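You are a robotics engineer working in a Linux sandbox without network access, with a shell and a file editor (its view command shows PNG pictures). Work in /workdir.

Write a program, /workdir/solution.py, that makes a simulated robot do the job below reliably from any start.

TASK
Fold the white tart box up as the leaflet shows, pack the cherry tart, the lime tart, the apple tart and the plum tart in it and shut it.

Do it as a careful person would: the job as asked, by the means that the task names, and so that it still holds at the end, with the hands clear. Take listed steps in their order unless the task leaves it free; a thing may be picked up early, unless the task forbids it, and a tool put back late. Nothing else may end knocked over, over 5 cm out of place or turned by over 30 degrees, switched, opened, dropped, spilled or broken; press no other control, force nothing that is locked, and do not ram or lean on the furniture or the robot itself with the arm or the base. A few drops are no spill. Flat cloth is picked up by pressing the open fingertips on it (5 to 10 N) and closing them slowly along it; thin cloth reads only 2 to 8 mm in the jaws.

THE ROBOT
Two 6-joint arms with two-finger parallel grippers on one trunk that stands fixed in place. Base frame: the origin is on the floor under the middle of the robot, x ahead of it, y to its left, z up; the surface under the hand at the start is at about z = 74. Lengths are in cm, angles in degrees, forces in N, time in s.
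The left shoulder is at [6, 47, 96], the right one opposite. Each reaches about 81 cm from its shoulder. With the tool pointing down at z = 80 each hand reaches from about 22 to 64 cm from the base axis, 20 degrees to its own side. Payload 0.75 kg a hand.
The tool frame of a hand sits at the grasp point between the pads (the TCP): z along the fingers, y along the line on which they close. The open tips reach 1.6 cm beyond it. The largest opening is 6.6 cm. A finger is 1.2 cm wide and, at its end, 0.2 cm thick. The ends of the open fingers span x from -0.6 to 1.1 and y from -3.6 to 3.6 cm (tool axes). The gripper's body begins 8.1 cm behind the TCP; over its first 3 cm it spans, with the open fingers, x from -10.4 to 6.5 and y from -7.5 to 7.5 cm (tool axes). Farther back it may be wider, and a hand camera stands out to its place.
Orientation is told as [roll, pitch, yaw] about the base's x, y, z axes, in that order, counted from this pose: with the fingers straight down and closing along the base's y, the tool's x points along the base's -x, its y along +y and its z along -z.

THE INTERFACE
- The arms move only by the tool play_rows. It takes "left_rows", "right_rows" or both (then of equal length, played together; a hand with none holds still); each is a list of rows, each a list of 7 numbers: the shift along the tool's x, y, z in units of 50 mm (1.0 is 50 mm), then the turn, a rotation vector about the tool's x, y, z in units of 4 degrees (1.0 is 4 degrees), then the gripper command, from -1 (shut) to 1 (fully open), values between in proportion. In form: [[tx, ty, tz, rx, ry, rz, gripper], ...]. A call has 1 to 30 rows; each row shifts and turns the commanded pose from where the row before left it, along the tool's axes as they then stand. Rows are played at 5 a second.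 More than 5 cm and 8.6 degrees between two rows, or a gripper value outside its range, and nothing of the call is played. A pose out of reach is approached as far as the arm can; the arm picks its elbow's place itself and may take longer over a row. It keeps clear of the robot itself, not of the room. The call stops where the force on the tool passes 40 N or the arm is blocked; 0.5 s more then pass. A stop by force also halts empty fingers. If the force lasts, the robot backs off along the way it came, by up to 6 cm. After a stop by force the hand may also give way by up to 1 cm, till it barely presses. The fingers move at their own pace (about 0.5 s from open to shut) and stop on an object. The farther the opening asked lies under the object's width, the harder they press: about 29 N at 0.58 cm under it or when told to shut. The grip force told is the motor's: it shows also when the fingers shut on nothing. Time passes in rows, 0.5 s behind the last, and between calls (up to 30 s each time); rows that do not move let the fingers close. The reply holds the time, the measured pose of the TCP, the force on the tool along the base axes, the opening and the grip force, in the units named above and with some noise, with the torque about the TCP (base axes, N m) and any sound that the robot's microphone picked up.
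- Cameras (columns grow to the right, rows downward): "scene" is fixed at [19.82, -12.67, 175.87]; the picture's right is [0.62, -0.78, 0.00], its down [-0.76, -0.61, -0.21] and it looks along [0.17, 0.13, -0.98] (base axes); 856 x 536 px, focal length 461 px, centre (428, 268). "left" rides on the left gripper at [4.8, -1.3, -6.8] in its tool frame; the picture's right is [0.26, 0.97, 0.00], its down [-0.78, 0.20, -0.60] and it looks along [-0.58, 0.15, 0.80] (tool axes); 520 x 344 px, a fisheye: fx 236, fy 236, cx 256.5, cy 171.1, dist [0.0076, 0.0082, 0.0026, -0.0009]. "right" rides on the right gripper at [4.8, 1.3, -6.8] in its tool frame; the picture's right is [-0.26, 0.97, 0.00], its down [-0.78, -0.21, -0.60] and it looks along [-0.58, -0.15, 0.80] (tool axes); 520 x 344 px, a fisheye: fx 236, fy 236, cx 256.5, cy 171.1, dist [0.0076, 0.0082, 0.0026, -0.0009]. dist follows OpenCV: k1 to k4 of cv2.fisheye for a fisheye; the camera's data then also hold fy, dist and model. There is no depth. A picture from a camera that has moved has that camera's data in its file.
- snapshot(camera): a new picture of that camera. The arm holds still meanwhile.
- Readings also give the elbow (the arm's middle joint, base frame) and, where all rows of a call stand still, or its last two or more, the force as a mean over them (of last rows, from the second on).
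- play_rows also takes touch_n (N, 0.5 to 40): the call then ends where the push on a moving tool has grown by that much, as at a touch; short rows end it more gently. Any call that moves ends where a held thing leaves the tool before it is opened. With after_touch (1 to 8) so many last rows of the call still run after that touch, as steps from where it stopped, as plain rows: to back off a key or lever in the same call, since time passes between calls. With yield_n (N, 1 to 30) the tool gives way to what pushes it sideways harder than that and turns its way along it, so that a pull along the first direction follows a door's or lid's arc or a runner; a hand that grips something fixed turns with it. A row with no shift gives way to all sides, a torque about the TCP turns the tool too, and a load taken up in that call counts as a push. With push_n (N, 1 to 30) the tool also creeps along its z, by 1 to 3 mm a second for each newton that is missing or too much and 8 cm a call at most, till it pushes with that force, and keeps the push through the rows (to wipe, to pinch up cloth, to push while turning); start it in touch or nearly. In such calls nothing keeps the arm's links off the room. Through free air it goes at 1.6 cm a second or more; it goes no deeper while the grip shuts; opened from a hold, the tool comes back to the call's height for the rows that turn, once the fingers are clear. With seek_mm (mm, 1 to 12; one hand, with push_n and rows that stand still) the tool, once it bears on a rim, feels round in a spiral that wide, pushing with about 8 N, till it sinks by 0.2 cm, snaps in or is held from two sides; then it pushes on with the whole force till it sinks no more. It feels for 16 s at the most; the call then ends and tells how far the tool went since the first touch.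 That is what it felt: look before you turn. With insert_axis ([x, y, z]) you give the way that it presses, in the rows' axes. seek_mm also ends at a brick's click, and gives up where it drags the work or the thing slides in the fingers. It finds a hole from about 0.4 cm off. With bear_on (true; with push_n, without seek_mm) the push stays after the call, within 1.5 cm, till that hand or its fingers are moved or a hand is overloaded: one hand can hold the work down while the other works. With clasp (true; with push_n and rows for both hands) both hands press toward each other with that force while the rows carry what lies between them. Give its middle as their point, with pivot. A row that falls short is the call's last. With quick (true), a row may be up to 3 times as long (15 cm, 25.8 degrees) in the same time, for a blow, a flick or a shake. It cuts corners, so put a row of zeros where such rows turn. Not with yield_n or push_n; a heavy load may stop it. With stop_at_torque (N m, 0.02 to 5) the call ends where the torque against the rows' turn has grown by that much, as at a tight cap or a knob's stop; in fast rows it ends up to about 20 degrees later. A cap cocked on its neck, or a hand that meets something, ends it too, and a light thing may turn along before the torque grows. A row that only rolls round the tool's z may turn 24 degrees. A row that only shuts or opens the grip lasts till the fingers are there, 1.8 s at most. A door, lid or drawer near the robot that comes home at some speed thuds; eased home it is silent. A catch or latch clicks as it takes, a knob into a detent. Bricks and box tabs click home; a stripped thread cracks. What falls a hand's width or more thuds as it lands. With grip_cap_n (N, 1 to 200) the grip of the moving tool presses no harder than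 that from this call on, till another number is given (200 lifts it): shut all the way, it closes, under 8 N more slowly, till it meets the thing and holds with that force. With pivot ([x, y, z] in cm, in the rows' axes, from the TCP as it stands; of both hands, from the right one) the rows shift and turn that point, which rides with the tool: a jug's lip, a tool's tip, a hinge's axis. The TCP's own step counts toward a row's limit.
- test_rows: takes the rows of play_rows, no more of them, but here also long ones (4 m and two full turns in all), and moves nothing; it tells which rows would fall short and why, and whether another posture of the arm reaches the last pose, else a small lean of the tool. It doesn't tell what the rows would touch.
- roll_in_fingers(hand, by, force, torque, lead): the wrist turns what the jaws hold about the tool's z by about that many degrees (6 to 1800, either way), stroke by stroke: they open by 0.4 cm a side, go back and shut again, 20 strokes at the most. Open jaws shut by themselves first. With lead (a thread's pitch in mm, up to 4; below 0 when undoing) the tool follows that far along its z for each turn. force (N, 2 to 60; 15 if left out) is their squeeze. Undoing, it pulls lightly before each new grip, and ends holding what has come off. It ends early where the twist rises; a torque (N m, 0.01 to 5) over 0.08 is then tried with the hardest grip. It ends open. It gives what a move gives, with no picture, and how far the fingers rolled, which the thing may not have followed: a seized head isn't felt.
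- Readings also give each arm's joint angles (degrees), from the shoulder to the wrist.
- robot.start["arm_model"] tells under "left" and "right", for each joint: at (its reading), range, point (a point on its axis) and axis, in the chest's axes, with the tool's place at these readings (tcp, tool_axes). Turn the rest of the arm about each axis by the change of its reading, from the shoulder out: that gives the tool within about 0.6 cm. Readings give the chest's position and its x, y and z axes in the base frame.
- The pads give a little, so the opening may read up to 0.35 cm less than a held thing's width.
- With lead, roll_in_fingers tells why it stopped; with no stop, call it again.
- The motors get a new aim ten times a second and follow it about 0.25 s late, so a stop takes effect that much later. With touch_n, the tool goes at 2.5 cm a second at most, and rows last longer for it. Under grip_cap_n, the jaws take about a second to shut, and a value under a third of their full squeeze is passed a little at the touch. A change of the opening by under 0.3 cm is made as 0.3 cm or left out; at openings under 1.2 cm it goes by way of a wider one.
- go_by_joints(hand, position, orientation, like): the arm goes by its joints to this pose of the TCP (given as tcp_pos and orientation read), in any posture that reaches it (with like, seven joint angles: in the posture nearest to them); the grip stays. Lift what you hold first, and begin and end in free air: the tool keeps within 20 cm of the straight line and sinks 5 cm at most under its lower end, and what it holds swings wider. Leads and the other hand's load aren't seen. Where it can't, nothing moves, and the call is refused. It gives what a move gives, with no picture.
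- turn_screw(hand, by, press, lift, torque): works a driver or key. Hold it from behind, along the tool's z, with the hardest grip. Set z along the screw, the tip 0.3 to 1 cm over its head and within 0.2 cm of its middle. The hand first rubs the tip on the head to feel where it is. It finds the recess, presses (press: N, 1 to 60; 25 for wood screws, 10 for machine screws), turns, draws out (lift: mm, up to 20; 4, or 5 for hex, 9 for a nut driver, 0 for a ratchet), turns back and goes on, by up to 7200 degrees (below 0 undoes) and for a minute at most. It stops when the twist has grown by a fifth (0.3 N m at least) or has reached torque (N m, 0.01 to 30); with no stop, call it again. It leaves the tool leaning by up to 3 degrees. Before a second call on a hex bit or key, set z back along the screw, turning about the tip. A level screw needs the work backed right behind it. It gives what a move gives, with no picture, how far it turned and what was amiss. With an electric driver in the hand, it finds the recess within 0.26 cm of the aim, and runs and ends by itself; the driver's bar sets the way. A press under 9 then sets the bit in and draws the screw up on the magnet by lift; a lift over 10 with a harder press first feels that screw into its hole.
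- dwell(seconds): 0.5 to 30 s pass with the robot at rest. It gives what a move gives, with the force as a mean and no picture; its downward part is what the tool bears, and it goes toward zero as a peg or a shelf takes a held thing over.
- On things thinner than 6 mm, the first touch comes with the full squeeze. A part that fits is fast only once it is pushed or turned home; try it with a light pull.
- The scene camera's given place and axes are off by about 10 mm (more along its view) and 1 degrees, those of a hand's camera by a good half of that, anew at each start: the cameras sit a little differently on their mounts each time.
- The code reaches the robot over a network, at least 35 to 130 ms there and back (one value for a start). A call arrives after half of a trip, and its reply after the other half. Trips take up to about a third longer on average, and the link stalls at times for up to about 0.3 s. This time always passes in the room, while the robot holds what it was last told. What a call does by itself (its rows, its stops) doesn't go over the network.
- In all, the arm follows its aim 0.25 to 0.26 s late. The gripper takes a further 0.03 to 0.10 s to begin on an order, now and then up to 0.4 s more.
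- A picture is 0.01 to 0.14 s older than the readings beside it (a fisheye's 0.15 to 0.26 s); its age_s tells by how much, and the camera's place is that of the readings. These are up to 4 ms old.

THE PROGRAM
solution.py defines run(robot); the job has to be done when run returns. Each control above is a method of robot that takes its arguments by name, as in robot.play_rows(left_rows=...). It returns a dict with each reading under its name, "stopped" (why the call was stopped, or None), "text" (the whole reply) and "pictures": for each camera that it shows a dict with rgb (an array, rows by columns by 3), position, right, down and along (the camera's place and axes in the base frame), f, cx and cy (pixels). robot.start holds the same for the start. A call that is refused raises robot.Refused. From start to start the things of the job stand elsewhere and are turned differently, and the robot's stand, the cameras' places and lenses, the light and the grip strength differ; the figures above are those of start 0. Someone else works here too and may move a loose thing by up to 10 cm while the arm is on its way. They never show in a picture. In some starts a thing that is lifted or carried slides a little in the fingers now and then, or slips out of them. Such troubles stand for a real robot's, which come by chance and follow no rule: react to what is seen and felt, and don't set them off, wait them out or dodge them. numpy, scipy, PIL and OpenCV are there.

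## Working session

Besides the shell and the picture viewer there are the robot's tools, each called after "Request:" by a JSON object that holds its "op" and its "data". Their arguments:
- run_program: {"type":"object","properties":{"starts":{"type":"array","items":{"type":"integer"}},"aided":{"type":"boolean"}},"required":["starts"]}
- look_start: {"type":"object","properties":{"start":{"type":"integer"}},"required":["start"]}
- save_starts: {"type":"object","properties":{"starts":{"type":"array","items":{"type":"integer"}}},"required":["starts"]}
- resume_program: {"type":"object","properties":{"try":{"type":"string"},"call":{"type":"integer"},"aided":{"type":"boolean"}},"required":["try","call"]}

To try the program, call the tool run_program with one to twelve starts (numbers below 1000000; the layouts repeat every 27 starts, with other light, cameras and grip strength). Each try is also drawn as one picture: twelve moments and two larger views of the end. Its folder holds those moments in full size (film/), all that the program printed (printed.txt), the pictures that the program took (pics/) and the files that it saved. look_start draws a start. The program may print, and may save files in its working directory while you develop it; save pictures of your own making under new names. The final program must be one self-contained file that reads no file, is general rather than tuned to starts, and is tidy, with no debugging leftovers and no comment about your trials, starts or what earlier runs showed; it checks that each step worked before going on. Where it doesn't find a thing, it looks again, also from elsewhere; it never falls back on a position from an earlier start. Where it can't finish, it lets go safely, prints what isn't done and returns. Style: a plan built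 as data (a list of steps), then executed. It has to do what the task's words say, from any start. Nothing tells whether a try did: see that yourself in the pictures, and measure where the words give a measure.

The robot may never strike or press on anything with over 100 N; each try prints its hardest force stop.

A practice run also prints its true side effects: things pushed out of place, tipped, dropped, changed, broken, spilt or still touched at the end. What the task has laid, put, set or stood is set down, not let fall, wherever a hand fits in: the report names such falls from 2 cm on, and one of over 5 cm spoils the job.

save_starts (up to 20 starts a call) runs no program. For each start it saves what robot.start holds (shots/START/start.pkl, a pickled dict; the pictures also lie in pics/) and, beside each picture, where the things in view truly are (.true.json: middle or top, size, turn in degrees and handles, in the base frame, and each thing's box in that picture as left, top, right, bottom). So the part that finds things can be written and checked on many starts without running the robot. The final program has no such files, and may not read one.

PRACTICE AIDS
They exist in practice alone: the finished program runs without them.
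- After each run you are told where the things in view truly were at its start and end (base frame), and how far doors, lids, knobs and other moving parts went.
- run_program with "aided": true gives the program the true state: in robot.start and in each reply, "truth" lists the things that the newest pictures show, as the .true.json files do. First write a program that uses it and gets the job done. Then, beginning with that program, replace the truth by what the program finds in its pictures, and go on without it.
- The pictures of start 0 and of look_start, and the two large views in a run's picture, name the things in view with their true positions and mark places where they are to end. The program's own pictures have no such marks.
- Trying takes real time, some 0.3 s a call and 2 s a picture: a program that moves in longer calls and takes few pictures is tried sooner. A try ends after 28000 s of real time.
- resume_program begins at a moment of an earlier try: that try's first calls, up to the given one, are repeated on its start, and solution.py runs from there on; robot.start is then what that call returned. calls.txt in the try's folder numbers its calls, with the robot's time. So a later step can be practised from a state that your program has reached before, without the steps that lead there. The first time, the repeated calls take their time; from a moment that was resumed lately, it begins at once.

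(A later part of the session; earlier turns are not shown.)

```bash
cd /workdir/src; for s in 9 3; do echo == $s; grep -n -B7 -A3 '!! \[' ../runs/069_start$s/log.txt | grep -v 'heard\|TRUTH' | cut -c1-210 | grep -B7 -A3 'stopped\|reach\|left the tool' | head -70; done
```

```text
== 9
274-[207] t=273 l want [6.78 6.3  0.8 ] off [ 0.21 -0.22  0.4 ] r [-0.4 -0.3  0. ] F [ 1. -1.  2.] T [0.02 0.05 0.09] w 6.59 gf 0.2
275-[208] t=274 l want [6.78 6.3  0.8 ] off [ 0.19 -0.16  0.33] r [-0.3 -0.3  0. ] F [ 5. -5. -0.] T [-0.01 -0.04  0.09] w 6.59 gf 0.1
276-[209] t=275 l want [6.78 6.3  0.8 ] off [ 0.07 -0.03  0.02] r [-0.2 -0.2  0. ] F [ 6. -5. -1.] T [0.07 0.04 0.06] w 6.59 gf 0.1
277-[210] t=277 l want [7.57 6.3  0.28] off [0.   0.03 0.07] r [-0.2 -0.1 -0.1] F [-5.  4. 22.] T [0.17 0.79 0.12] w 6.59 gf 0.1
278-   LEVEL -1.2 -0.04
279-[211] t=278 l want [7.51 6.3  0.28] off [-0.04  0.03  0.09] r [-0.3 -0.4 -0.4] F [ 2. -2. 18.] T [-0.07  0.46 -0.01] w 5.81 gf 10.5
280-   BITE 0.51 of 0.8
281:   !! ['stopped in row 8 (left hand): the held thing left the tool; the commanded pose is now the measured one']
282-[212] t=281 l want [6.78 6.3  0.3 ] off [ 0.   -0.09  0.01] r [-1.9  0.3  1.1] F [ 0. -2.  3.] T [-0.01  0.23 -0.06] w 4.39 gf 0.7
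284-[214] t=284 l want [6.78 6.3  8.  ] off [-0.3   0.42 -0.64] r [0.1 0.1 0.1] F [-7.  6.  1.] T [ 0.01 -0.06  0.03] w 6.59 gf 0.0
--
367-   SEE [40.93  1.72  0.63] {'inner': 28.9, 'side+': 83.1, 'front ear+': 92.4, 'back ear+': -4.2, 'side-': 84.8, 'front ear-': 93.0, 'back ear-': -11.5} 0.91
368-[279] t=385 r want [-14.29 -32.57  21.6 ] off [-0.03 -0.02  0.23] r [ 0.  -0.1  0.6] F [5. 3. 0.] T [ 0.07 -0.06  0.06] w 6.59 gf 0.0
369-[280] t=389 l want [0. 5. 2.] off [-0.21  0.2  -0.04] r [ 0.1 -0.1 -0.2] F [-1.  0.  2.] T [0.06 0.05 0.01] w 1.03 gf 0.1
370-[281] t=390 l want [0.  5.  0.3] off [-0.35  0.38  0.09] r [ 0.5 -0.1 -0.6] F [-2.  1. 23.] T [0.11 0.28 0.06] w 0.93 gf 0.0
371-[282] t=395 r want [ 11.88 -13.28   9.26] off [-0.26  0.54  0.21] r [0.1 0.1 0.6] F [-8. -3.  1.] T [-0.04  0.    0.13] w 0.63 gf 0.0
372-[283] t=398 r want [ 4.6 -5.   2.2] off [-0.73  0.66  0.28] r [0.7 0.2 0.8] F [-8. -7.  3.] T [ 0.09 -0.02  0.02] w 5.19 gf 0.5
374:   !! ['stopped in row 5 (right hand): the held thing left the tool; the commanded pose is now the measured one']
375-[286] t=402 r want [ 7.8 -3.2  1.8] off [-0.65  0.98  0.12] r [0.7 0.  0.5] F [5. 8. 2.] T [-0.02  0.05 -0.06] w 1.04 gf 15.1
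377-[288] t=406 r want [ 2.5 -7.  10. ] off [ 0.09  0.06 -0.01] r [-0.1  0.1  0.1] F [-9. -7. -0.] T [ 0.07 -0.03  0.07] w 6.4 gf 0.1
--
421-[325] t=494 l want [0. 5. 2.] off [ 0.65 -0.71  1.97] r [-1.8 -2.6  0.3] F [ 1. -1.  2.] T [ 0.06  0.1  -0.03] w 0.97 gf 0.0
422-[326] t=495 l want [0.  5.  0.3] off [-0.1  -0.2   0.49] r [-0.3 -0.9 -0.7] F [-0.  0.  2.] T [-0.06  0.06  0.05] w 0.97 gf 0.1
423-[327] t=501 r want [-11.34 -13.29   9.26] off [-0.07 -0.09  0.07] r [ 0.1  0.2 -0.1] F [-1. -7.  2.] T [-0.08  0.02  0.05] w 0.61 gf 0.1
424-   !!EASE 328 right [-3.5 13. ] [ 60.27  88.53   2.08   4.19  69.82 167.66]
425-[328] t=504 r want [-4.6 -5.   2.2] off [-0.48 -1.33  4.32] r [ 3.6 -0.8  0.6] F [ -5. -22.   6.] T [-0.04  0.02  0.08] w 5.21 gf 0.0
427-   !!EASE 330 right [-5.8  2. ] [ 61.57  88.68   2.08   3.33  71.54 169.17]
428:   !! ['right hand out of reach, approached as far as the arm can: row 3 (row 3: joint 2 at its end (1 is at the shoulder); short by 0.4 cm and 0.0 degrees)']
429-[330] t=506 r want [-7.8 -3.2  1.8] off [-0.27 -4.19  2.35] r [ 2.3 -0.5  0.5] F [ -3. -16.   4.] T [-0.06 -0.04  0.09] w 2.24 gf 0.2
430-   RETRY a pose is out of reach
431-[331] t=510 l want [ 0.18  6.74 13.  ] off [-0.12  0.01 -0.6 ] r [ 0.   1.1 -0.1] F [-1.  1. -4.] T [-0.05 -0.09  0.01] w 2.17 gf 0.0
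--
491-[378] t=603 r want [-5.3   7.61  5.6 ] off [-0.08  0.08  0.23] r [ 0.1  0.1 -0.3] F [ 1. -2.  4.] T [-0.1  -0.04 -0.03] w 0.0 gf 23.3
--
--
595-   TART plum right lean 5 looks 16 91 merit 0.31 [ 64.25 -35.  ] [ 64.14 -34.91] -> [43.27 -0.76]
596-[458] t=715 r want [ 23.51 -37.9    3.49] off [-0.33 -0.15 -0.18] r [ 0.1  0.4 -0.4] F [-12.  -2.   1.] T [-0.05  0.06  0.11] w 6.59 gf 0.1
597-[459] t=716 r want [ 23.51 -37.9    3.49] off [0.33 0.06 0.11] r [ 0.  -0.6 -0.4] F [4. 1. 0.] T [0.01 0.1  0.05] w 6.59 gf 0.1
598-[460] t=717 r want [ 23.51 -37.9    3.49] off [-0.28 -0.   -0.51] r [-0.1  0.1 -0.4] F [14.  2. -3.] T [-0.08  0.07  0.01] w 6.59 gf 0.1
600-[462] t=718 r want [ 23.7  -37.86   1.3 ] off [0.07 0.06 0.58] r [-0.1 -0.1 -0.4] F [-12.  -1.   2.] T [-0.06  0.06  0.02] w 6.59 gf 0.1
601-[463] t=722 r want [ 23.7  -37.86   1.3 ] off [0.14 0.08 0.62] r [-0.  -0.3 -0.3] F [-11.  -1.   2.] T [-0.04  0.06  0.01] w 4.5 gf 3.2
602:   !! ['stopped in row 17 (right hand): the held thing left the tool; the commanded pose is now the measured one']
603-[464] t=727 r want [ 3.35 -3.4   8.1 ] off [  7.65 -12.86  -3.72] r [-0.  -0.  -0.1] F [-2. -2.  0.] T [ 0.04 -0.04  0.  ] w 1.9 gf 0.0
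604-   RETRY stopped in row 17 (right hand): the held thing left the tool; the commanded pose is now the measured one
605-[465] t=729 l want [-12.68  28.91  25.77] off [ 0.02  0.22 -0.01] r [0.2 0.1 0.3] F [-0.  0. -4.] T [-0.08  0.   -0.02] w 6.59 gf 0.0
== 3
80-[59] t=77 l want [-7.99  6.    0.27] off [-0.31  0.36 -0.1 ] r [0.2 0.9 0.6] F [ 1. -0. 18.] T [ 0.2  -0.56  0.04] w 6.58 gf 0.0
81-[60] t=79 l want [-7.99  6.    0.26] off [-0.3   0.36 -0.09] r [0.2 0.9 0.6] F [-0. -0. 18.] T [ 0.22 -0.53  0.04] w 6.58 gf 0.0
82-[61] t=80 l want [-7.99  6.    0.26] off [-0.31  0.36 -0.1 ] r [0.1 0.8 0.6] F [-1.  2. 16.] T [ 0.13 -0.56  0.03] w 6.59 gf 0.1
83-[62] t=81 l want [-7.99  6.    0.25] off [-0.29  0.35 -0.05] r [0.2 0.7 0.6] F [ 3. -2. 16.] T [ 0.16  0.24 -0.07] w 6.59 gf 0.1
84-   LEVEL -3.4 0.73
85-[63] t=83 l want [-7.93  6.    0.25] off [-0.34  0.35 -0.06] r [0.4 0.8 0.5] F [-5.  7. 19.] T [ 0.05 -0.55 -0.02] w 5.57 gf 3.1
86-   BITE 0.12 of 0.65
87:   !! ['stopped in row 12 (left hand): the held thing left the tool; the commanded pose is now the measured one']
88-[64] t=88 l want [-7.2  6.   0.3] off [-0.2   0.12 -0.12] r [ 1.  -0.8 -1.9] F [ 0. -0.  0.] T [ 0.04  0.07 -0.02] w 5.01 gf 0.0
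90-[66] t=90 l want [-7.2  6.   8. ] off [-0.02 -0.03 -0.4 ] r [0.2 0.4 0. ] F [ 5. -6. -1.] T [-0.02  0.03 -0.05] w 6.56 gf 0.0
--
115-[86] t=111 l want [-6.44  6.    0.8 ] off [-0.04  0.05 -0.14] r [-0.1 -0.1 -0.1] F [ 1. -1.  2.] T [0.02 0.06 0.06] w 6.59 gf 0.1
116-[87] t=113 l want [-7.23  6.    0.28] off [-0.11  0.32 -0.1 ] r [0.2 0.1 0.2] F [ 2. -0. 23.] T [ 0.24 -0.74 -0.04] w 6.59 gf 0.1
117-   LEVEL -1.2 0.02
118-[88] t=115 l want [-7.17  6.    0.28] off [ 0.18  0.33 -0.08] r [0.3 0.2 0.5] F [-3.  4. 20.] T [ 0.1  -0.58  0.01] w 5.47 gf 3.4
119-   BITE 0.17 of 0.8
120-[89] t=117 l want [-6.44  6.    0.3 ] off [ 0.28  0.25 -0.26] r [ 1.  -1.6 -1.3] F [-7.  4. 20.] T [ 0.15 -0.34  0.14] w 3.62 gf 0.1
122:   !! ['stopped in row 12 (left hand): the force on the tool passed its limit at 40 N (the readings are from after the stop); the commanded pose is now the measured one']
123-[91] t=120 l want [-6.44  6.    0.3 ] off [-0.27  0.26 -0.07] r [ 1.1 -0.5 -1.9] F [-3.  2.  5.] T [ 0.01 -0.14 -0.04] w 0.85 gf 0.0
124-   RETRY stopped in row 12 (left hand): the force on the tool passed its limit at 40 N (the readings are from after the stop); the commanded pose is now the measured one
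125-[92] t=124 l want [-3.68  5.62 13.  ] off [ 0.02  0.12 -0.63] r [ 0.6 -0.3  0. ] F [ 0.  0. -3.] T [-0.01 -0.11 -0.01] w 2.06 gf 0.1
--
151-[114] t=164 l want [-4.23  6.    0.8 ] off [0.08 0.13 0.06] r [0.1 0.  0.2] F [0. 0. 2.] T [ 0.04  0.01 -0.07] w 6.56 gf 0.1
152-[115] t=165 l want [-5.02  6.    0.28] off [-0.18  0.45 -0.08] r [0.4 0.3 0.3] F [ 1.  2. 25.] T [ 0.01 -0.8   0.04] w 6.54 gf 0.1
153-   LEVEL -1.2 0.02
154-[116] t=168 l want [-4.96  6.    0.28] off [ 0.22  0.43 -0.07] r [0.3 0.2 0.7] F [-1.  3. 20.] T [ 0.09 -0.55 -0.03] w 5.23 gf 0.5
155-   BITE -0.07 of 0.8
156-[117] t=170 l want [-4.23  6.    0.3 ] off [ 0.02  0.32 -0.15] r [ 1.2 -1.2 -1.3] F [-8.  5. 21.] T [ 0.04 -0.04  0.06] w 2.3 gf 6.5
158:   !! ['stopped in row 6 (left hand): the held thing left the tool; the commanded pose is now the measured one']
159:   !! ['stopped in row 4 (left hand): the held thing left the tool; the commanded pose is now the measured one']
160-[121] t=176 l want [-4.23  6.    0.3 ] off [-0.15  0.2  -0.02] r [ 0.8 -1.  -1.5] F [-10.   5.  31.] T [-0.05  0.59 -0.15] w 1.87 gf 6.1
162:   !! ['stopped in row 1 (left hand): the force on the tool passed its limit at 43 N (the readings are from after the stop); the commanded pose is now the measured one']
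163-[123] t=177 l want [-4.23  6.    8.  ] off [ 1.2   0.16 -8.92] r [ 1.3 27.9 -1.4] F [-3.  3.  3.] T [ 0.03 -0.06  0.02] w 2.22 gf 1.6
164-   RETRY stopped in row 1 (left hand): the force on the tool passed its limit at 43 N (the readings are from after the stop); the commanded pose is now the measured one
165-[124] t=181 l want [-1.96  6.47 13.  ] off [-0.03  0.01 -0.45] r [ 0.1 -0.5 -0. ] F [-1.  1. -3.] T [-0.05 -0.1  -0.04] w 3.42 gf 0.0
--
277-   stroke -1 0 44 0 1.8
278-[211] t=301 l want [6.89 6.3  4.9 ] off [-0.19  0.09  0.06] r [-0.1 -0.3 -0.2] F [-6.  7.  1.] T [ 0.01 -0.05  0.06] w 6.54 gf 0.2
279-[212] t=302 l want [6.89 6.3  0.8 ] off [-0.18 -0.05  0.05] r [-0.2  0.1 -0. ] F [ 0. -1.  1.] T [0.08 0.04 0.04] w 6.54 gf 0.0
280-[213] t=303 l want [7.68 6.3  0.28] off [-0.22  0.13 -0.06] r [ 0.3  0.1 -0.1] F [-8.  9. 22.] T [ 0.11  0.65 -0.1 ] w 6.59 gf 0.9
281-   LEVEL -1.2 0.06
282-[214] t=305 l want [7.62 6.3  0.28] off [-0.18  0.14 -0.03] r [ 0.2  0.  -0.2] F [ 2. -3. 16.] T [ 0.15  0.42 -0.06] w 5.73 gf 8.1
283-   BITE 0.43 of 0.8
284:   !! ['stopped in row 8 (left hand): the held thing left the tool; the commanded pose is now the measured one']
285-[215] t=308 l want [6.89 6.3  0.3 ] off [-0.01  0.33 -0.14] r [-0.9  1.2  2.1] F [-1.  2.  5.] T [-0.05  0.25  0.05] w 4.45 gf 0.6
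287-[217] t=311 l want [6.89 6.3  8.  ] off [ 0.15  0.08 -0.08] r [ 0.1 -0.5 -0.2] F [-5.  5.  0.] T [ 0.02 -0.04  0.06] w 6.58 gf 0.0
--
--
652-[500] t=746 r want [  5.61 -21.     4.92] off [-0.08 -0.17 -0.32] r [ 0.1 -0.1  0. ] F [-4. -3.  1.] T [-0.08  0.04 -0.05] w 6.58 gf 0.1
653-[501] t=747 r want [  5.61 -21.     0.8 ] off [-0.06 -0.08 -0.26] r [ 0.   0.3 -0.1] F [1. 1. 2.] T [-0.06  0.02 -0.02] w 6.58 gf 0.0
654-[502] t=748 r want [  5.61 -21.     0.8 ] off [0.09 0.03 0.06] r [ 0.1  0.3 -0. ] F [-4. -3.  0.] T [ 0.06 -0.02  0.02] w 6.58 gf 0.2
655-[503] t=750 r want [  6.4  -21.     0.28] off [0.14 0.02 0.06] r [-0.1  0.1  0.2] F [-5. -4. 22.] T [-0.03  0.72 -0.12] w 6.59 gf 0.9
656-   LEVEL -1.2 0.01
657-[504] t=752 r want [  6.34 -21.     0.28] off [0.02 0.04 0.06] r [-0.1 -0.   0.4] F [ 2.  3. 18.] T [-0.12  0.66 -0.11] w 5.68 gf 10.1
658-   BITE 0.38 of 0.8
659:   !! ['stopped in row 8 (right hand): the held thing left the tool; the commanded pose is now the measured one']
660-[505] t=755 r want [  5.61 -21.     0.3 ] off [-0.06 -0.2  -0.07] r [ 0.5  0.7 -1.3] F [-2. -2.  4.] T [0.05 0.15 0.03] w 3.6 gf 0.4
662-[507] t=758 r want [  5.61 -21.     8.  ] off [0.21 0.05 0.08] r [ 0.1 -0.3 -0.1] F [-4. -3.  1.] T [ 0.05 -0.03  0.02] w 6.59 gf 0.1
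```

```bash
cd /workdir/src; cat e_ops.py
```

```text
from d_job import *  # dev


# ---------------------------------------------------------------- folding a panel that lies on the table

PINCH_FROM = 30
PRESS, HARD = 17, 20    # N
GAP = 0.5    # between the outer finger and the panel as the hand comes down
LENGTH = {'side': 5.15, 'wing': 4.43, 'flap': 4.2, 'inner': 5.0}


class Crease:
    """Poses of a hand whose jaws close across a crease, with the inner finger on the panel that stays down."""

    def __init__(self, box, name, station, finger, lean=0):
        _, at, way, _ = PANELS[name]
        self.out = box.R @ [*way, 0]
        self.axis = np.cross(self.out, Z)
        self.origin = box.point(*np.where(way, at, station))
        self.level = tool(sin(lean) * self.axis - cos(lean) * Z, -finger * self.out)
        self.finger = finger

    def pose(self, inside, z, tilt, width, press=0.0, inward=0.0, command=None, share=0.0, rows=1):
        """The inner fingertip is `inside` the crease at height z, and the outer one is raised by `tilt` degrees."""
        R = rot(self.axis, tilt) @ self.level
        tip = fingertip(self.level, self.finger, width)
        point = self.origin - inside * self.out + z * Z
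        across = np.array([0, -self.finger * width * share, 0])
        return Pose(point + R @ across, R, tip + across, width if command is None else command,
                    -press * Z - inward * self.out, rows)


def seat(job, side, crease, inside, height):
    """Press the inner fingertip on the card; round a flat panel, tip the hand till the outer one bears on the table."""
    arm = job.arms[side]
    for _ in range(3):
        job.arms.go({side: [crease.pose(inside, height + 3, -1, WIDE)]})
        job.arms.settle(side, crease.pose(inside, CARD + 0.5, -1, WIDE, rows=2), within=0.2)
        for level in (-1.2, *np.arange(-1.9, -4.1, -0.3)):
            job.arms.go({side: [crease.pose(inside, CARD, level, WIDE, PRESS, share=0.12, rows=3)]}, rest=1)
            on_outer = 0.5 + 100 * arm.torque @ crease.axis / (WIDE * max(arm.force[2], 10))
            if on_outer > 0.3 or height > 0.6:
                break
        log('   LEVEL', round(level, 1), round(on_outer, 2))  # log
        if level < -1.2 or on_outer < 0.3:
            break
        crease.origin += 0.3 * crease.out    # the outer finger has come down on the panel
    return level - 0.3


def stroke(job, side, crease, length, angle, wanted, tilt):
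    """Fold a panel from where it rests toward the angle wanted.

    The inner finger pins the box down. The outer one takes the panel's edge along as the hand tips over,
    and, once the panel stands high enough not to slip off, draws it in.
    """
    span, height = length * cos(angle) + CARD / 2 * sin(angle), length * sin(angle)
    inside = min(WIDE - GAP - span, length + 0.2)
    flat = height < 0.6
    under = min(1.1 if flat else 0.8, inside - 0.3)    # so that the inner finger cannot slide into the crease
    pinch = angle > PINCH_FROM and wanted > 130

    def width(tilt):
        return inside * cos(tilt) + np.sqrt(max(length ** 2 - (height + inside * sin(tilt)) ** 2, 0))

    def at(tilt, width, press, command=None, rows=1):
        return crease.pose(inside, CARD, tilt, width, press, 3.5 if flat else 2, command, rows=rows)

    while not pinch and tilt > 5 and tilt + np.degrees(np.arcsin(min((height + inside * sin(tilt)) / length, 1))) > wanted:
        tilt -= 1
    level = seat(job, side, crease, inside, height)
    job.arms.go({side: [crease.pose(inside, CARD, level, inside + span, PRESS, command=inside + span - under, share=0.12, rows=5)]},
                rest=1, grip_cap_n=9 if pinch else 12)
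    log('   BITE', round(job.arms[side].opening - inside - span + under, 2), 'of', round(under, 2))  # log
    job.arms.go({side: [at(t, width(t), PRESS, width(t) - under, 3 if flat else 1) for t in tilt * np.array([0.12, 0.3, 0.6, 1])]})
    job.view(OTHER[side])  # log
    closed = width(tilt)
    if pinch:
        folded = min(wanted, 90 + tilt + np.degrees(np.arcsin(min(inside * cos(tilt) / length, 1))))
        closed = min((inside * sin(folded) + CARD) / sin(folded - tilt), closed - under)
        press, rows = (HARD, 10) if folded > 135 else (10, 2)
        way = [at(tilt, w, force) for w, force in np.linspace((width(tilt) - under, 10), (closed, press), 6)]
        job.arms.go({side: way + [at(tilt, closed, press, closed - 0.4, rows)]}, grip_cap_n=30)
        job.view(OTHER[side])  # log
    way = [crease.pose(inside, CARD, tilt, w, 5) for w in np.linspace(closed, WIDE, int((WIDE - closed) / 0.6) + 3)]
    job.arms.go({side: way + [crease.pose(inside, 3, tilt * 0.7, WIDE), crease.pose(inside, 8, tilt * 0.3, WIDE)]})


def crease_panel(job, name, rest, peak, end, station, bench):
    """Fold a panel up from the table, stroke by stroke, until it stays at the angle `rest`."""
    side, length, bench = job.hand(end), LENGTH[name.strip('+-')], job.bench(bench, whole=name.endswith('-'))
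    walls = [other for other in standing(job.box) if name not in carried_by(other)]
    ears = [other for other in CREASES if PANELS[other][0] == name and 'ear' in other]

    def merit(finger, lean=0, tilt=40, insides=(1, 4)):
        crease = Crease(job.box, name, station, finger, lean)
        least = 1.5
        for pose in [crease.pose(insides[0], CARD, -3, WIDE), crease.pose(insides[0], CARD, tilt, 5),
                     crease.pose(insides[0], CARD, tilt, WIDE), crease.pose(insides[1], CARD, tilt, 1.5)]:
            middles, radii = hand_spheres(pose.p, pose.R, pose.width)
            room = (job.box.distance(middles, walls) - radii).min() + 0.7
            least = min(least, ease(side, pose.p, pose.R), room)
        facing_box = np.sign(crease.level[:, 0] @ (crease.origin - job.box.point(0, -5)))
        return least + min(least, 0) * 3 + 0.3 * facing_box - abs(lean) / 20 + tilt / 12

    def inspect():
        job.park(OTHER[side])
        crease, views, angle = Crease(job.box, name, station, finger), [], job.box.fold[name]
        outside, far_inside, over = (crease.pose(inside, 10.5, 0, WIDE) for inside in (-2, 15, 9))
        for pose in (outside if ease(side, outside.p, outside.R) > 0.3 else far_inside, over):
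            job.travel(**{side: pose})
            views.append(job.view(side))
        job.look(views + [job.view(OTHER[side])],
                 [sweep(name, 0, int(min(angle + 65, 108)), 3)] + [sweep(ear, -40, 9, 8) for ear in ears if angle > PINCH_FROM])
        return job.box.fold[name]

    drag_box(job, bench)
    finger = max((1, -1), key=merit)
    angle = inspect()
    for _ in range(14):
        if angle > rest:
            return
        if not job.box.near(bench, 2.2):
            drag_box(job, bench)
            angle = inspect()
        inside = min(WIDE - GAP - length * cos(angle), length)
        choices = [(lean, tilt) for lean in (-18, -9, 0, 9, 18) for tilt in (32, 36, 40, 44)]
        lean, tilt = max(choices, key=lambda choice: merit(finger, *choice, (inside, inside))
                         - abs(choice[0]) / 15 * (angle < 10))
        log('   stroke', finger, lean, tilt, 0, round(merit(finger, lean, tilt, (inside, inside)) - tilt / 12, 1))  # log
        stroke(job, side, Crease(job.box, name, station, finger, lean), length, angle, peak, tilt)
        peak += 3 * (angle > PINCH_FROM + 25)
        angle = inspect()
    if angle <= rest:
        raise Failed(f'the {name} would not fold')


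# ---------------------------------------------------------------- moving and holding the box

def drag_box(job, bench, slack=1):
    """Slide the box under the fingertips of both hands to this place."""
    press, friction = 8, 0.45
    spots = {1: (7.85, WALL) if job.box.fold['front'] > 80 else (11, CARD), -1: (-19, CARD)}
    for more in (0, 0, 0.5, 1):
        box = job.box
        if box.near(bench, slack + more):
            return

        def pressing(end, share, above, down=0.0, along=0.0):
            u, (v, z) = np.clip(42 - box.x, -3, 0), spots[end]
            moved = box.toward(bench, 1.07 * share)
            way = moved.R.T @ unit(bench.point(u, v) - box.point(u, v))
            return Stance(moved, -90 * end).at(u, v, z + above, 3, push=along * way - down * Z, rows=2)

        job.travel(**{job.hand(end): pressing(end, 0, 2.5) for end in spots})
        job.arms.go({job.hand(end): [pressing(end, 0, 0.3), pressing(end, 0, 0, press)]
                     + [pressing(end, share, 0, press, friction * press) for share in np.linspace(0, 1, 6)]
                     + [pressing(end, 1, 0, press, friction * press), pressing(end, 1, 0, press),
                        pressing(end, 1, 0.5), pressing(end, 1, 11 - spots[end][1])] for end in spots}, rest=2)
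        job.box = box.toward(bench, 1)
        job.look([job.view(side) for side in SIGN])
    if not job.box.near(bench, slack + 1.2):
        raise Failed('the box would not slide into reach')


def hold(job, end, v=5.0, lean=25, press=13):
    """Pin the box's floor down with the hand from that end."""
    stance, side = Stance(job.box, 0, -90 * end, lean), job.hand(end)

    def at(z, down=0.0):
        return stance.at(0, v * end, z, 1, (0, end, 0), -down * Z, rows=2)

    job.travel(**{side: at(2)})
    job.arms.go({side: [at(CARD + 0.3), at(CARD, press)]})


def fold_ear(job, end, sign):
    """Sweep an ear round with one fingertip, low down, and pinch it onto its side wall so that it stays in."""
    name = f"{'front' if end > 0 else 'back'} ear{'+' if sign > 0 else '-'}"
    side = job.hand(end)
    mirror = np.array([sign, end, 1])
    wall = 8.15 + 5 * cos(job.box.fold['side' + name[-1]])

    def finger(u, v, z, lean, width=WIDE, push=(0, 0, 0), **more):
        skew = np.clip(8 * (u - 11), 0, 25) * (sign < 0)    # keeps the hand off the robot's body
        stance = Stance(job.box, 90 * end, -(90 + skew) * end, lean)
        return stance.at(*mirror * [u, v, z], width, (-sign, 0, 0), mirror * push, **more)

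    bent = max(-job.box.fold[name], 0)
    start = wall + 2.4 + 5.9 * sin(bent), 7.8 + 4.5 * cos(bent)
    job.travel(**{side: finger(*start, 8, 40, 0.6)})
    job.arms.go({side: [finger(*start, 1.4, 40, 0.6), finger(8.2, 12.3, 1.4, 40, 1.5), finger(5.3, 11.0, 1.9, 40),
                        finger(4.2, 9.3, 2.3, 33), finger(4.0, 7.2, 2.3, 25, 6, (0, -1, 0)),
                        finger(4.6, 5.0, 2.2, 20, 5.2, (0, -1, 0))]}, step=1.5)
    job.view(job.hand(-end))  # log
    job.arms.go({side: [finger(5.5, 3.9, 2.0, 18, 4.1), finger(6.4, 3.4, 1.8, 18, 3), finger(7.2, 3.2, 1.8, 18, 2),
                        finger(7.8, 3.2, 1.8, 18, 1.2), finger(7.8, 3.2, 1.8, 18, 1.2, command=0.3, rows=3)]}, grip_cap_n=16)
    job.view(job.hand(-end))  # log
    job.arms.go({side: [finger(6.4, 3.2, 1.8, 18, 2.1, rows=2), finger(4.8, 3.6, 2.2, 18, 3.6, rows=2), finger(3.6, 5, 2.8, 18, 4.7, rows=2),
                        finger(1.8, 6, 3.3, 18, 6.4, rows=3), finger(1.8, 6, 3.3, 18, 6.4), finger(2.2, 6.5, 5, 18), finger(2.5, 7, 10, 10)]}, step=2, rest=2)


def fold_ears(job, end):
    """Turn in both ears at one end of the box."""
    names = {sign: f"{'front' if end > 0 else 'back'} ear{'+' if sign > 0 else '-'}" for sign in (1, -1)}

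    def sticking_out():
        return [sign for sign, name in names.items() if job.box.fold[name] < (60 if end > 0 else 82)]

    def turned_in():
        job.survey([sweep(name, -48, 116, 4) for name in names.values()])
        return not sticking_out()

    drag_box(job, job.bench(nearest=41))
    for _ in until(turned_in, 4, 'the ears would not stay in'):
        job.park(job.hand(end))
        hold(job, -end)
        for sign in sticking_out():
            fold_ear(job, end, sign)
```

```bash
cd /workdir/src; sed -n 398,450p ../runs/069_start9/log.txt | cut -c1-230; echo; sed -n 66,200p ../runs/069_start3/log.txt | grep -v 'TRUTH.*XX' | cut -c1-200 | grep 'SEE\|stroke\|BITE\|LEVEL\|RETRY\|TRUTH' | head -60
```

```text
   [307] left TRUTH ([42.7, 12.4, 74.1], -15.0, 0) {'side+': 81.4, 'side-': 83.4, 'front ear+': 92.2, 'front ear-': 93.1, 'back ear+': 93.3, 'back ear-': 54.9}
[308] t=451 r want [-2.5 -7.  10. ] off [ 0.08 -0.12 -0.22] r [-0.2  0.1 -0.3] F [-1. -1. -4.] T [ 0.12 -0.04  0.05] w 6.38 gf 0.0
[309] t=457 l want [-2.   10.34 14.74] off [ 0.08 -0.53  2.23] r [-2.1 -2.2  0.2] F [ 6. -4. -0.] T [-0.07  0.01  0.07] w 6.59 gf 0.0
[309] t=457 r want [ -2.   -10.34  14.74] off [-0.08 -0.13 -0.09] r [-0.3  0.3 -0.1] F [ 2.  5. -2.] T [ 0.05 -0.07 -0.06] w 6.38 gf 0.0
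   [310] left TRUTH ([43.7, 12.7, 74.2], -14.0, 0) {'side+': 81.4, 'side-': 84.6, 'front ear+': 92.2, 'front ear-': 93.0, 'back ear+': 93.2, 'back ear-': 54.9}
   [311] right TRUTH ([43.7, 12.7, 74.2], -14.0, 0) {'side+': 81.4, 'side-': 84.6, 'front ear+': 92.2, 'front ear-': 93.0, 'back ear+': 93.2, 'back ear-': 54.9}
   SEE [ 44.22  12.02 -14.42] {'inner': 28.9, 'side+': 82.1, 'front ear+': 92.2, 'back ear+': 105.0, 'side-': 83.8, 'front ear-': 93.3, 'back ear-': 71.6} 0.85
[312] t=460 r want [ -5.97 -45.96  21.6 ] off [ 0.12 -0.14  0.55] r [ 0.4 -0.3  0.2] F [ 2.  5. -0.] T [ 0.03 -0.   -0.1 ] w 6.38 gf 0.0
[313] t=463 l want [0. 5. 2.] off [ 0.75 -0.76  2.2 ] r [-1.9 -2.6  0.7] F [ 1. -0.  3.] T [ 0.01  0.13 -0.01] w 0.97 gf 0.1
[314] t=465 l want [0.  5.  0.3] off [-0.09 -0.25  0.53] r [-0.5 -1.  -0.6] F [ 1. -0.  1.] T [-0.02 -0.03  0.1 ] w 0.97 gf 0.0
[315] t=470 r want [-11.38 -13.29   9.26] off [ 0.05 -0.02  0.09] r [0.  0.1 0. ] F [-2. -6.  2.] T [-0.07  0.    0.16] w 0.67 gf 0.2
   !!EASE 316 right [-0.6  4. ] [60.27 50.26 91.6  94.15 10.26 74.09]
[316] t=473 r want [-4.6 -5.   2.2] off [-0.16  0.1   0.33] r [0.6 0.1 0.1] F [ -3. -10.   1.] T [0.04 0.01 0.  ] w 5.17 gf 0.0
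   [317] left TRUTH ([45.7, 16.7, 74.2], -16.0, 0) {'front': 1.0, 'side+': 81.4, 'side-': 84.4, 'front ear+': 92.2, 'front ear-': 95.0, 'back ear+': 93.2, 'back ear-': 76.5}
[318] t=478 r want [-7.8 -3.2  1.8] off [ 0.14 -0.11  0.44] r [ 0.1 -0.2 -0.4] F [-1. -5.  1.] T [ 0.03 -0.    0.  ] w 0.36 gf 0.1
   [319] left TRUTH ([46.2, 17.9, 74.2], -18.0, 0) {'front': 1.2, 'side+': 81.4, 'side-': 84.0, 'front ear+': 92.2, 'front ear-': 93.2, 'back ear+': 93.2, 'back ear-': 54.9}
[320] t=481 r want [-2.5 -7.  10. ] off [ 0.28 -0.02  0.31] r [ 0.3 -0.  -0.2] F [ -3. -13.  -0.] T [ 0.01 -0.02  0.07] w 6.37 gf 0.1
[321] t=487 l want [-2.   10.34 14.74] off [-0.01 -0.52  2.04] r [-1.8 -2.3  0.1] F [ 5. -1. -1.] T [-0.06 -0.05  0.08] w 6.59 gf 0.0
[321] t=487 r want [ -2.   -10.34  14.74] off [-0.11 -0.02 -0.48] r [-0.2  0.2  0. ] F [ 5. 14.  0.] T [-0.11 -0.01 -0.05] w 6.37 gf 0.0
   [322] left TRUTH ([47.4, 17.9, 74.2], -18.0, 1) {'front': 1.3, 'side+': 81.4, 'side-': 85.4, 'front ear+': 92.2, 'front ear-': 93.1, 'back ear+': 93.2, 'back ear-': 54.9}
   [323] right TRUTH ([47.4, 17.9, 74.2], -18.0, 1) {'front': 1.3, 'side+': 81.4, 'side-': 85.4, 'front ear+': 92.2, 'front ear-': 93.1, 'back ear+': 93.2, 'back ear-': 54.9}
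   SEE [ 47.99  17.29 -18.16] {'inner': 31.2, 'side+': 82.0, 'front ear+': 91.8, 'back ear+': 100.8, 'side-': 84.3, 'front ear-': 93.3, 'back ear-': 67.6} 0.92
[324] t=490 r want [ -4.89 -52.42  21.6 ] off [-0.13  0.11  0.68] r [ 0.3 -0.4 -0.1] F [2. 5. 2.] T [-0.07  0.08 -0.06] w 6.37 gf 0.0
[325] t=494 l want [0. 5. 2.] off [ 0.65 -0.71  1.97] r [-1.8 -2.6  0.3] F [ 1. -1.  2.] T [ 0.06  0.1  -0.03] w 0.97 gf 0.0
[326] t=495 l want [0.  5.  0.3] off [-0.1  -0.2   0.49] r [-0.3 -0.9 -0.7] F [-0.  0.  2.] T [-0.06  0.06  0.05] w 0.97 gf 0.1
[327] t=501 r want [-11.34 -13.29   9.26] off [-0.07 -0.09  0.07] r [ 0.1  0.2 -0.1] F [-1. -7.  2.] T [-0.08  0.02  0.05] w 0.61 gf 0.1
   !!EASE 328 right [-3.5 13. ] [ 60.27  88.53   2.08   4.19  69.82 167.66]
[328] t=504 r want [-4.6 -5.   2.2] off [-0.48 -1.33  4.32] r [ 3.6 -0.8  0.6] F [ -5. -22.   6.] T [-0.04  0.02  0.08] w 5.21 gf 0.0
   [329] left TRUTH ([47.7, 18.7, 74.3], -20.0, 1) {'front': 3.2, 'inner': 27.8, 'side+': 81.4, 'side-': 79.7, 'front ear+': 92.2, 'front ear-': 93.1, 'back ear+': 93.2, 'back ear-': 55.6}
   !!EASE 330 right [-5.8  2. ] [ 61.57  88.68   2.08   3.33  71.54 169.17]
   !! ['right hand out of reach, approached as far as the arm can: row 3 (row 3: joint 2 at its end (1 is at the shoulder); short by 0.4 cm and 0.0 degrees)']
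[330] t=506 r want [-7.8 -3.2  1.8] off [-0.27 -4.19  2.35] r [ 2.3 -0.5  0.5] F [ -3. -16.   4.] T [-0.06 -0.04  0.09] w 2.24 gf 0.2
   RETRY a pose is out of reach
[331] t=510 l want [ 0.18  6.74 13.  ] off [-0.12  0.01 -0.6 ] r [ 0.   1.1 -0.1] F [-1.  1. -4.] T [-0.05 -0.09  0.01] w 2.17 gf 0.0
   !!EASE 333 right [-1.1  0. ] [ 61.29  83.33   8.9    3.56  67.77 168.12]
[333] t=513 r want [-8.71 -9.29 13.  ] off [-0.26 -0.32 -2.45] r [-2.2  0.4 -0.3] F [ 2.  9. -2.] T [-0.06  0.08 -0.05] w 3.14 gf 0.0
   !!EASE 335 right [-0.2  0. ] [ 60.74  71.33  19.01   3.64  70.59 159.89]
[335] t=520 l want [-3.  11.   2.8] off [ 0.05  0.   -0.01] r [ 0.  -0.1  0.1] F [ 1. -0.  1.] T [-0.02  0.03  0.1 ] w 2.96 gf 0.1
[335] t=520 r want [ -3.  -19.    2.8] off [0.11 0.03 0.07] r [ 0.2 -0.1  0.3] F [-1. -0.  2.] T [-0.09  0.02 -0.07] w 3.14 gf 0.1
[336] t=526 l want [-8.49 -8.49 11.  ] off [-0.1   0.18 -0.05] r [ 0.1  0.2 -0.1] F [-1.  0. -4.] T [-0.04 -0.09  0.03] w 2.96 gf 0.1
[336] t=526 r want [  1.49 -36.79  11.  ] off [ 0.26 -0.06 -0.06] r [-0.3  0.2  0. ] F [-0. -1. -3.] T [ 0.04 -0.09 -0.05] w 3.14 gf 0.1
   [337] left TRUTH ([40.2, 3.5, 74.1], -2.0, 0) {'inner': 27.2, 'side-': 73.2, 'front ear+': 91.9, 'front ear-': 93.5, 'back ear-': 43.0}
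   [338] right TRUTH ([40.2, 3.5, 74.1], -2.0, 0) {'inner': 27.2, 'side-': 73.2, 'front ear+': 91.9, 'front ear-': 93.5, 'back ear-': 43.0}
   SEE [40.59  3.01 -1.73] {'inner': 29.8, 'side+': 81.0, 'front ear+': 91.0, 'back ear+': 100.6, 'side-': 82.4, 'front ear-': 95.4, 'back ear-': 67.6} 0.87
[339] t=528 l want [-0.  11.   2.8] off [ 0.04  0.22 -0.01] r [-0.  -0.1  0.2] F [ 1. -1.  2.] T [0.02 0.05 0.07] w 2.96 gf 0.1
[339] t=528 r want [ -0.  -19.    2.8] off [ 0.13 -0.09  0.03] r [-0.  -0.2  0. ] F [1. 1. 3.] T [-0.06  0.09  0.02] w 3.14 gf 0.1
[340] t=534 l want [ 0.11  9.92 11.  ] off [ 0.24  0.06 -0.2 ] r [0.1 0.  0.3] F [ 1. -0. -2.] T [-0.03 -0.06  0.08] w 2.96 gf 0.1
[340] t=534 r want [  1.08 -20.06  11.  ] off [ 0.35  0.08 -0.15] r [-0.2 -0.   0.1] F [ 1.  1. -3.] T [ 0.02 -0.05 -0.03] w 2.89 gf 0.0
   [341] left TRUTH ([40.7, 2.6, 74.2], 0.0, 0) {'inner': 27.2, 'front ear+': 91.9, 'front ear-': 93.3, 'back ear+': 92.8, 'back ear-': 43.0}
   [342] right TRUTH ([40.7, 2.6, 74.2], 0.0, 0) {'inner': 27.2, 'front ear+': 91.9, 'front ear-': 93.3, 'back ear+': 92.8, 'back ear-': 43.0}
   SEE [41.18  2.16 -0.72] {'inner': 29.2, 'side+': 81.3, 'front ear+': 91.1, 'back ear+': 100.7, 'side-': 80.6, 'front ear-': 95.9, 'back ear-': 67.6} 0.89
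[343] t=536 l want [-2.   10.34 14.74] off [ 0.02  0.15 -0.2 ] r [-0.1 -0.2  0.1] F [ 6. -6. -1.] T [0.11 0.07 0.04] w 6.57 gf 0.1
[343] t=536 r want [ -2. -11.  13.] off [-0.14  0.2   0.02] r [ 0.1 -0.2  0.4] F [1. 1. 2.] T [-0.09  0.04 -0.04] w 6.57 gf 0.1

   SEE [39.47  3.2   0.69] {} 0.83
   [50] left TRUTH ([39.3, 2.8, 74.1], 1.0, 0) {}
   [52] left TRUTH ([39.3, 2.8, 74.1], 1.0, 0) {}
   [53] right TRUTH ([39.3, 2.8, 74.1], 1.0, 0) {}
   SEE [39.48  3.14  0.71] {} 0.86
   stroke 1 0 44 0 1.8
   LEVEL -3.4 0.73
   BITE 0.12 of 0.65
   [65] right TRUTH ([39.3, 2.5, 74.2], 0.0, 0) {'side-': 21.5}
   [69] left TRUTH ([39.5, 2.5, 74.2], 0.0, 0) {'side-': 21.5}
   [71] left TRUTH ([39.5, 2.5, 74.2], 0.0, 0) {'side-': 21.5}
   [72] right TRUTH ([39.5, 2.5, 74.2], 0.0, 0) {'side-': 21.5}
   SEE [39.74  2.84 -0.09] {'side-': 21.1} 0.87
   stroke 1 0 44 0 1.7
   LEVEL -1.2 -0.08
   BITE 0.32 of 0.8
   [78] right TRUTH ([39.5, 2.5, 74.1], 0.0, 0) {'side-': 73.4}
   [81] left TRUTH ([39.8, 2.4, 74.2], 0.0, 0) {'side-': 33.9}
   [83] left TRUTH ([39.8, 2.4, 74.2], 0.0, 0) {'side-': 33.9}
   [84] right TRUTH ([39.8, 2.4, 74.2], 0.0, 0) {'side-': 33.9}
   SEE [40.03  2.77 -0.18] {'side-': 33.3} 0.92
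   stroke 1 0 40 0 1.8
   LEVEL -1.2 0.02
   BITE 0.17 of 0.8
   [90] right TRUTH ([39.8, 2.4, 74.1], 0.0, 0) {'side-': 96.2}
   RETRY stopped in row 12 (left hand): the force on the tool passed its limit at 40 N (the readings are from after the stop); the commanded pose is now the measured one
   [98] left TRUTH ([42.9, 2.2, 74.2], -1.0, 0) {'side-': 68.3, 'front ear-': -1.1, 'back ear-': -1.0}
   [100] left TRUTH ([42.9, 2.2, 74.2], -1.0, 0) {'side-': 68.3, 'front ear-': -1.1, 'back ear-': -1.0}
   [101] right TRUTH ([42.9, 2.2, 74.2], -1.0, 0) {'side-': 68.3, 'front ear-': -1.1, 'back ear-': -1.0}
   SEE [43.05  2.51 -0.33] {'side-': 68.1, 'back ear-': 1.9} 0.92
   [104] left TRUTH ([39.7, 3.4, 74.2], 0.0, 0) {'side-': 67.8, 'front ear-': -1.1}
   [105] right TRUTH ([39.7, 3.4, 74.2], 0.0, 0) {'side-': 67.8, 'front ear-': -1.1}
   SEE [39.89  3.75  0.3 ] {'side-': 67.0, 'back ear-': 1.9} 0.9
   [108] left TRUTH ([39.7, 3.4, 74.2], 0.0, 0) {'side-': 67.8, 'front ear-': -1.1}
   [110] left TRUTH ([39.7, 3.4, 74.2], 0.0, 0) {'side-': 67.8, 'front ear-': -1.1}
   [111] right TRUTH ([39.7, 3.4, 74.2], 0.0, 0) {'side-': 67.8, 'front ear-': -1.1}
   SEE [39.97  3.65  0.45] {'side-': 66.6} 0.94
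   stroke -1 0 40 0 1.2
   LEVEL -1.2 0.02
   BITE -0.07 of 0.8
   [118] right TRUTH ([39.7, 3.3, 74.1], 0.0, 0) {'side-': 139.7, 'front ear-': -9.6, 'back ear-': -9.6}
   [122] right TRUTH ([39.9, 3.2, 74.1], 0.0, 0) {'side-': 144.9, 'front ear-': -22.9, 'back ear-': -22.8}
   RETRY stopped in row 1 (left hand): the force on the tool passed its limit at 43 N (the readings are from after the stop); the commanded pose is now the measured one
   [130] left TRUTH ([43.3, 2.5, 74.2], -7.0, 0) {'side-': 82.1, 'front ear-': -7.4, 'back ear-': -7.5}
   [132] left TRUTH ([43.3, 2.5, 74.2], -7.0, 0) {'side-': 82.1, 'front ear-': -7.4, 'back ear-': -7.5}
   [133] right TRUTH ([43.3, 2.5, 74.2], -7.0, 0) {'side-': 82.1, 'front ear-': -7.4, 'back ear-': -7.5}
   SEE [43.5   2.83 -6.47] {'side-': 81.2, 'front ear-': -7.5, 'back ear-': -7.6} 0.92
   [136] left TRUTH ([40.1, 2.6, 74.2], -2.0, 0) {'side-': 81.7, 'front ear-': -7.4, 'back ear-': -7.5}
   [137] right TRUTH ([40.1, 2.6, 74.2], -2.0, 0) {'side-': 81.7, 'front ear-': -7.4, 'back ear-': -7.5}
   SEE [40.27  3.01 -1.86] {'side-': 81.5, 'front ear-': -7.9, 'back ear-': -6.9} 0.89
   [140] left TRUTH ([40.1, 2.6, 74.2], -2.0, 0) {'side-': 81.7, 'front ear-': -7.4}
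   [142] left TRUTH ([40.1, 2.6, 74.2], -2.0, 0) {'side-': 81.7, 'front ear-': -7.4, 'back ear-': -7.5}
   [143] right TRUTH ([40.1, 2.6, 74.2], -2.0, 0) {'side-': 81.7, 'front ear-': -7.4, 'back ear-': -7.5}
   SEE [40.29  2.92 -1.75] {'side-': 82.1, 'front ear-': -7.5, 'back ear-': -6.7} 0.89
   stroke 1 0 44 0 1.5
   LEVEL -3.1 0.56
   BITE 0.27 of 0.8
```

```bash
cd /workdir/src; sed -n 366,398p ../runs/069_start9/log.txt | cut -c1-230; grep -n '^\s*\(28[3-9]\|29[0-9]\|30[0-9]\)' ../runs/069_start9/calls.txt | cut -c1-200 | head -30
```

```text
   [278] right TRUTH ([40.5, 2.1, 74.1], 1.0, 0) {'inner': 27.9, 'side-': 85.1, 'front ear+': 92.9, 'front ear-': 93.2, 'back ear+': -4.4, 'back ear-': -11.9}
   SEE [40.93  1.72  0.63] {'inner': 28.9, 'side+': 83.1, 'front ear+': 92.4, 'back ear+': -4.2, 'side-': 84.8, 'front ear-': 93.0, 'back ear-': -11.5} 0.91
[279] t=385 r want [-14.29 -32.57  21.6 ] off [-0.03 -0.02  0.23] r [ 0.  -0.1  0.6] F [5. 3. 0.] T [ 0.07 -0.06  0.06] w 6.59 gf 0.0
[280] t=389 l want [0. 5. 2.] off [-0.21  0.2  -0.04] r [ 0.1 -0.1 -0.2] F [-1.  0.  2.] T [0.06 0.05 0.01] w 1.03 gf 0.1
[281] t=390 l want [0.  5.  0.3] off [-0.35  0.38  0.09] r [ 0.5 -0.1 -0.6] F [-2.  1. 23.] T [0.11 0.28 0.06] w 0.93 gf 0.0
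[282] t=395 r want [ 11.88 -13.28   9.26] off [-0.26  0.54  0.21] r [0.1 0.1 0.6] F [-8. -3.  1.] T [-0.04  0.    0.13] w 0.63 gf 0.0
[283] t=398 r want [ 4.6 -5.   2.2] off [-0.73  0.66  0.28] r [0.7 0.2 0.8] F [-8. -7.  3.] T [ 0.09 -0.02  0.02] w 5.19 gf 0.5
   [284] left TRUTH ([40.5, 2.1, 74.1], 1.0, 0) {'inner': 27.8, 'side+': 80.6, 'side-': 85.1, 'front ear+': 92.9, 'front ear-': 93.2, 'back ear+': 125.3, 'back ear-': -11.9}
   !! ['stopped in row 5 (right hand): the held thing left the tool; the commanded pose is now the measured one']
[286] t=402 r want [ 7.8 -3.2  1.8] off [-0.65  0.98  0.12] r [0.7 0.  0.5] F [5. 8. 2.] T [-0.02  0.05 -0.06] w 1.04 gf 15.1
   [287] left TRUTH ([40.2, 1.8, 74.1], -2.0, 0) {'inner': 27.8, 'side+': 85.7, 'side-': 85.0, 'front ear+': 92.8, 'front ear-': 93.2, 'back ear+': 172.0, 'back ear-': -11.9}
[288] t=406 r want [ 2.5 -7.  10. ] off [ 0.09  0.06 -0.01] r [-0.1  0.1  0.1] F [-9. -7. -0.] T [ 0.07 -0.03  0.07] w 6.4 gf 0.1
[289] t=408 r want [-12.31 -13.2    9.29] off [-0.09 -0.05 -0.35] r [-0.4  0.2  0.2] F [ 3.  4. -3.] T [ 0.01  0.05 -0.04] w 1.52 gf 0.0
[291] t=413 r want [-4.6 -5.   2.2] off [-0.19  0.03 -0.09] r [0.3 0.1 0. ] F [-5. -5.  1.] T [ 0.05 -0.04  0.  ] w 5.17 gf 0.1
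   [292] left TRUTH ([40.7, 5.0, 74.1], -4.0, 0) {'side+': 81.4, 'side-': 84.9, 'front ear+': 92.4, 'front ear-': 102.2, 'back ear+': 93.4, 'back ear-': 100.9}
[293] t=417 r want [-7.8 -3.2  1.8] off [-0.18 -0.23 -0.28] r [-0.4  0.1 -0.1] F [ 4.  3. -4.] T [-0.05  0.07  0.04] w 0.27 gf 0.1
   [294] left TRUTH ([40.5, 6.6, 74.1], -9.0, 0) {'side+': 81.4, 'side-': 82.9, 'front ear+': 92.2, 'front ear-': 93.1, 'back ear+': 93.3, 'back ear-': 81.0}
[295] t=421 r want [-2.5 -7.  10. ] off [ 0.03 -0.26 -0.02] r [-0.2  0.2  0. ] F [-0. -1. -3.] T [ 0.07 -0.04  0.06] w 6.37 gf 0.1
[296] t=427 l want [-2.   10.34 14.74] off [-0.02 -0.38  2.14] r [-2.5 -1.6  0.5] F [ 6. -5. -2.] T [-0.04  0.    0.08] w 6.59 gf 0.1
[296] t=427 r want [ -2.   -10.34  14.74] off [-0.09 -0.01 -0.15] r [-0.1 -0.   0.2] F [ 1.  1. -2.] T [-0.06  0.09 -0.08] w 6.37 gf 0.1
   [297] left TRUTH ([40.5, 6.6, 74.2], -9.0, 0) {'side-': 83.5, 'front ear+': 92.2, 'front ear-': 93.1, 'back ear+': 93.3, 'back ear-': 54.9}
   [298] right TRUTH ([40.5, 6.6, 74.2], -9.0, 0) {'side-': 83.5, 'front ear+': 92.2, 'front ear-': 93.1, 'back ear+': 93.3, 'back ear-': 54.9}
   SEE [41.13  1.87  0.18] {'inner': 28.9, 'side+': 82.5, 'front ear+': 92.4, 'back ear+': 112.0, 'side-': 84.2, 'front ear-': 93.0, 'back ear-': -7.4} 0.12
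   [299] scene TRUTH ([40.5, 6.6, 74.2], -9.0, 0) {'side-': 83.5, 'front ear+': 92.2, 'front ear-': 93.1, 'back ear+': 93.3, 'back ear-': 54.9}
   SEE [41.05  6.25 -9.68] {'inner': 28.9, 'side+': 81.8, 'front ear+': 92.2, 'back ear+': 93.9, 'side-': 83.2, 'front ear-': 93.4, 'back ear-': 56.3} 0.88
[300] t=431 r want [ -7.58 -39.08  21.6 ] off [-0.16  0.08 -0.05] r [ 0.2 -0.3 -0.1] F [3. 4. 0.] T [ 0.06 -0.04  0.08] w 6.37 gf 0.0
[301] t=434 l want [0. 5. 2.] off [ 0.59 -0.99  2.69] r [-2.2 -2.6  0.5] F [ 0. -1.  2.] T [0.03 0.1  0.01] w 1.01 gf 0.1
[302] t=436 l want [0.  5.  0.3] off [-0.24 -0.32  0.75] r [-0.4 -1.  -1. ] F [ 0. -0.  2.] T [-0.05 -0.02  0.  ] w 1.01 gf 0.0
[303] t=441 r want [-11.42 -13.29   9.26] off [ 0.04 -0.13 -0.02] r [-0.1  0.1 -0.1] F [-3. -6.  3.] T [-0.   -0.04  0.13] w 0.67 gf 0.1
[304] t=444 r want [-4.6 -5.   2.2] off [-0.12  0.06  0.2 ] r [ 0.5 -0.1  0. ] F [-3. -6.  1.] T [ 0.03 -0.07  0.03] w 5.17 gf 0.0
   [305] left TRUTH ([42.4, 11.2, 74.1], -13.0, 0) {'side+': 81.4, 'side-': 83.5, 'front ear+': 92.2, 'front ear-': 93.7, 'back ear+': 93.3, 'back ear-': 70.8}
[306] t=447 r want [-7.8 -3.2  1.8] off [-0.11 -0.16 -0.12] r [-0.3  0.1 -0.2] F [-1. -3.  1.] T [ 0.09 -0.05  0.03] w 0.29 gf 0.1
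   [307] left TRUTH ([42.7, 12.4, 74.1], -15.0, 0) {'side+': 81.4, 'side-': 83.4, 'front ear+': 92.2, 'front ear-': 93.1, 'back ear+': 93.3, 'back ear-': 54.9}
283:283 398.5 s play_rows
284:284 398.5 s snapshot
285:285 401.4 s play_rows
286:286 402.3 s play_rows
287:287 402.4 s snapshot
288:288 406.2 s play_rows
289:289 408.3 s play_rows
290:290 409.6 s go_by_joints
291:291 413.1 s play_rows
292:292 413.2 s snapshot
293:293 417.2 s play_rows
294:294 417.3 s snapshot
295:295 421.1 s play_rows
296:296 426.7 s play_rows
297:297 426.7 s snapshot
298:298 426.8 s snapshot
299:299 427.3 s snapshot
300:300 430.6 s play_rows
301:301 434.2 s play_rows
302:302 435.5 s play_rows
303:303 440.9 s play_rows
304:304 444.3 s play_rows
305:305 444.3 s snapshot
306:306 447.3 s play_rows
307:307 447.3 s snapshot
308:308 451.1 s play_rows
309:309 456.7 s play_rows
```

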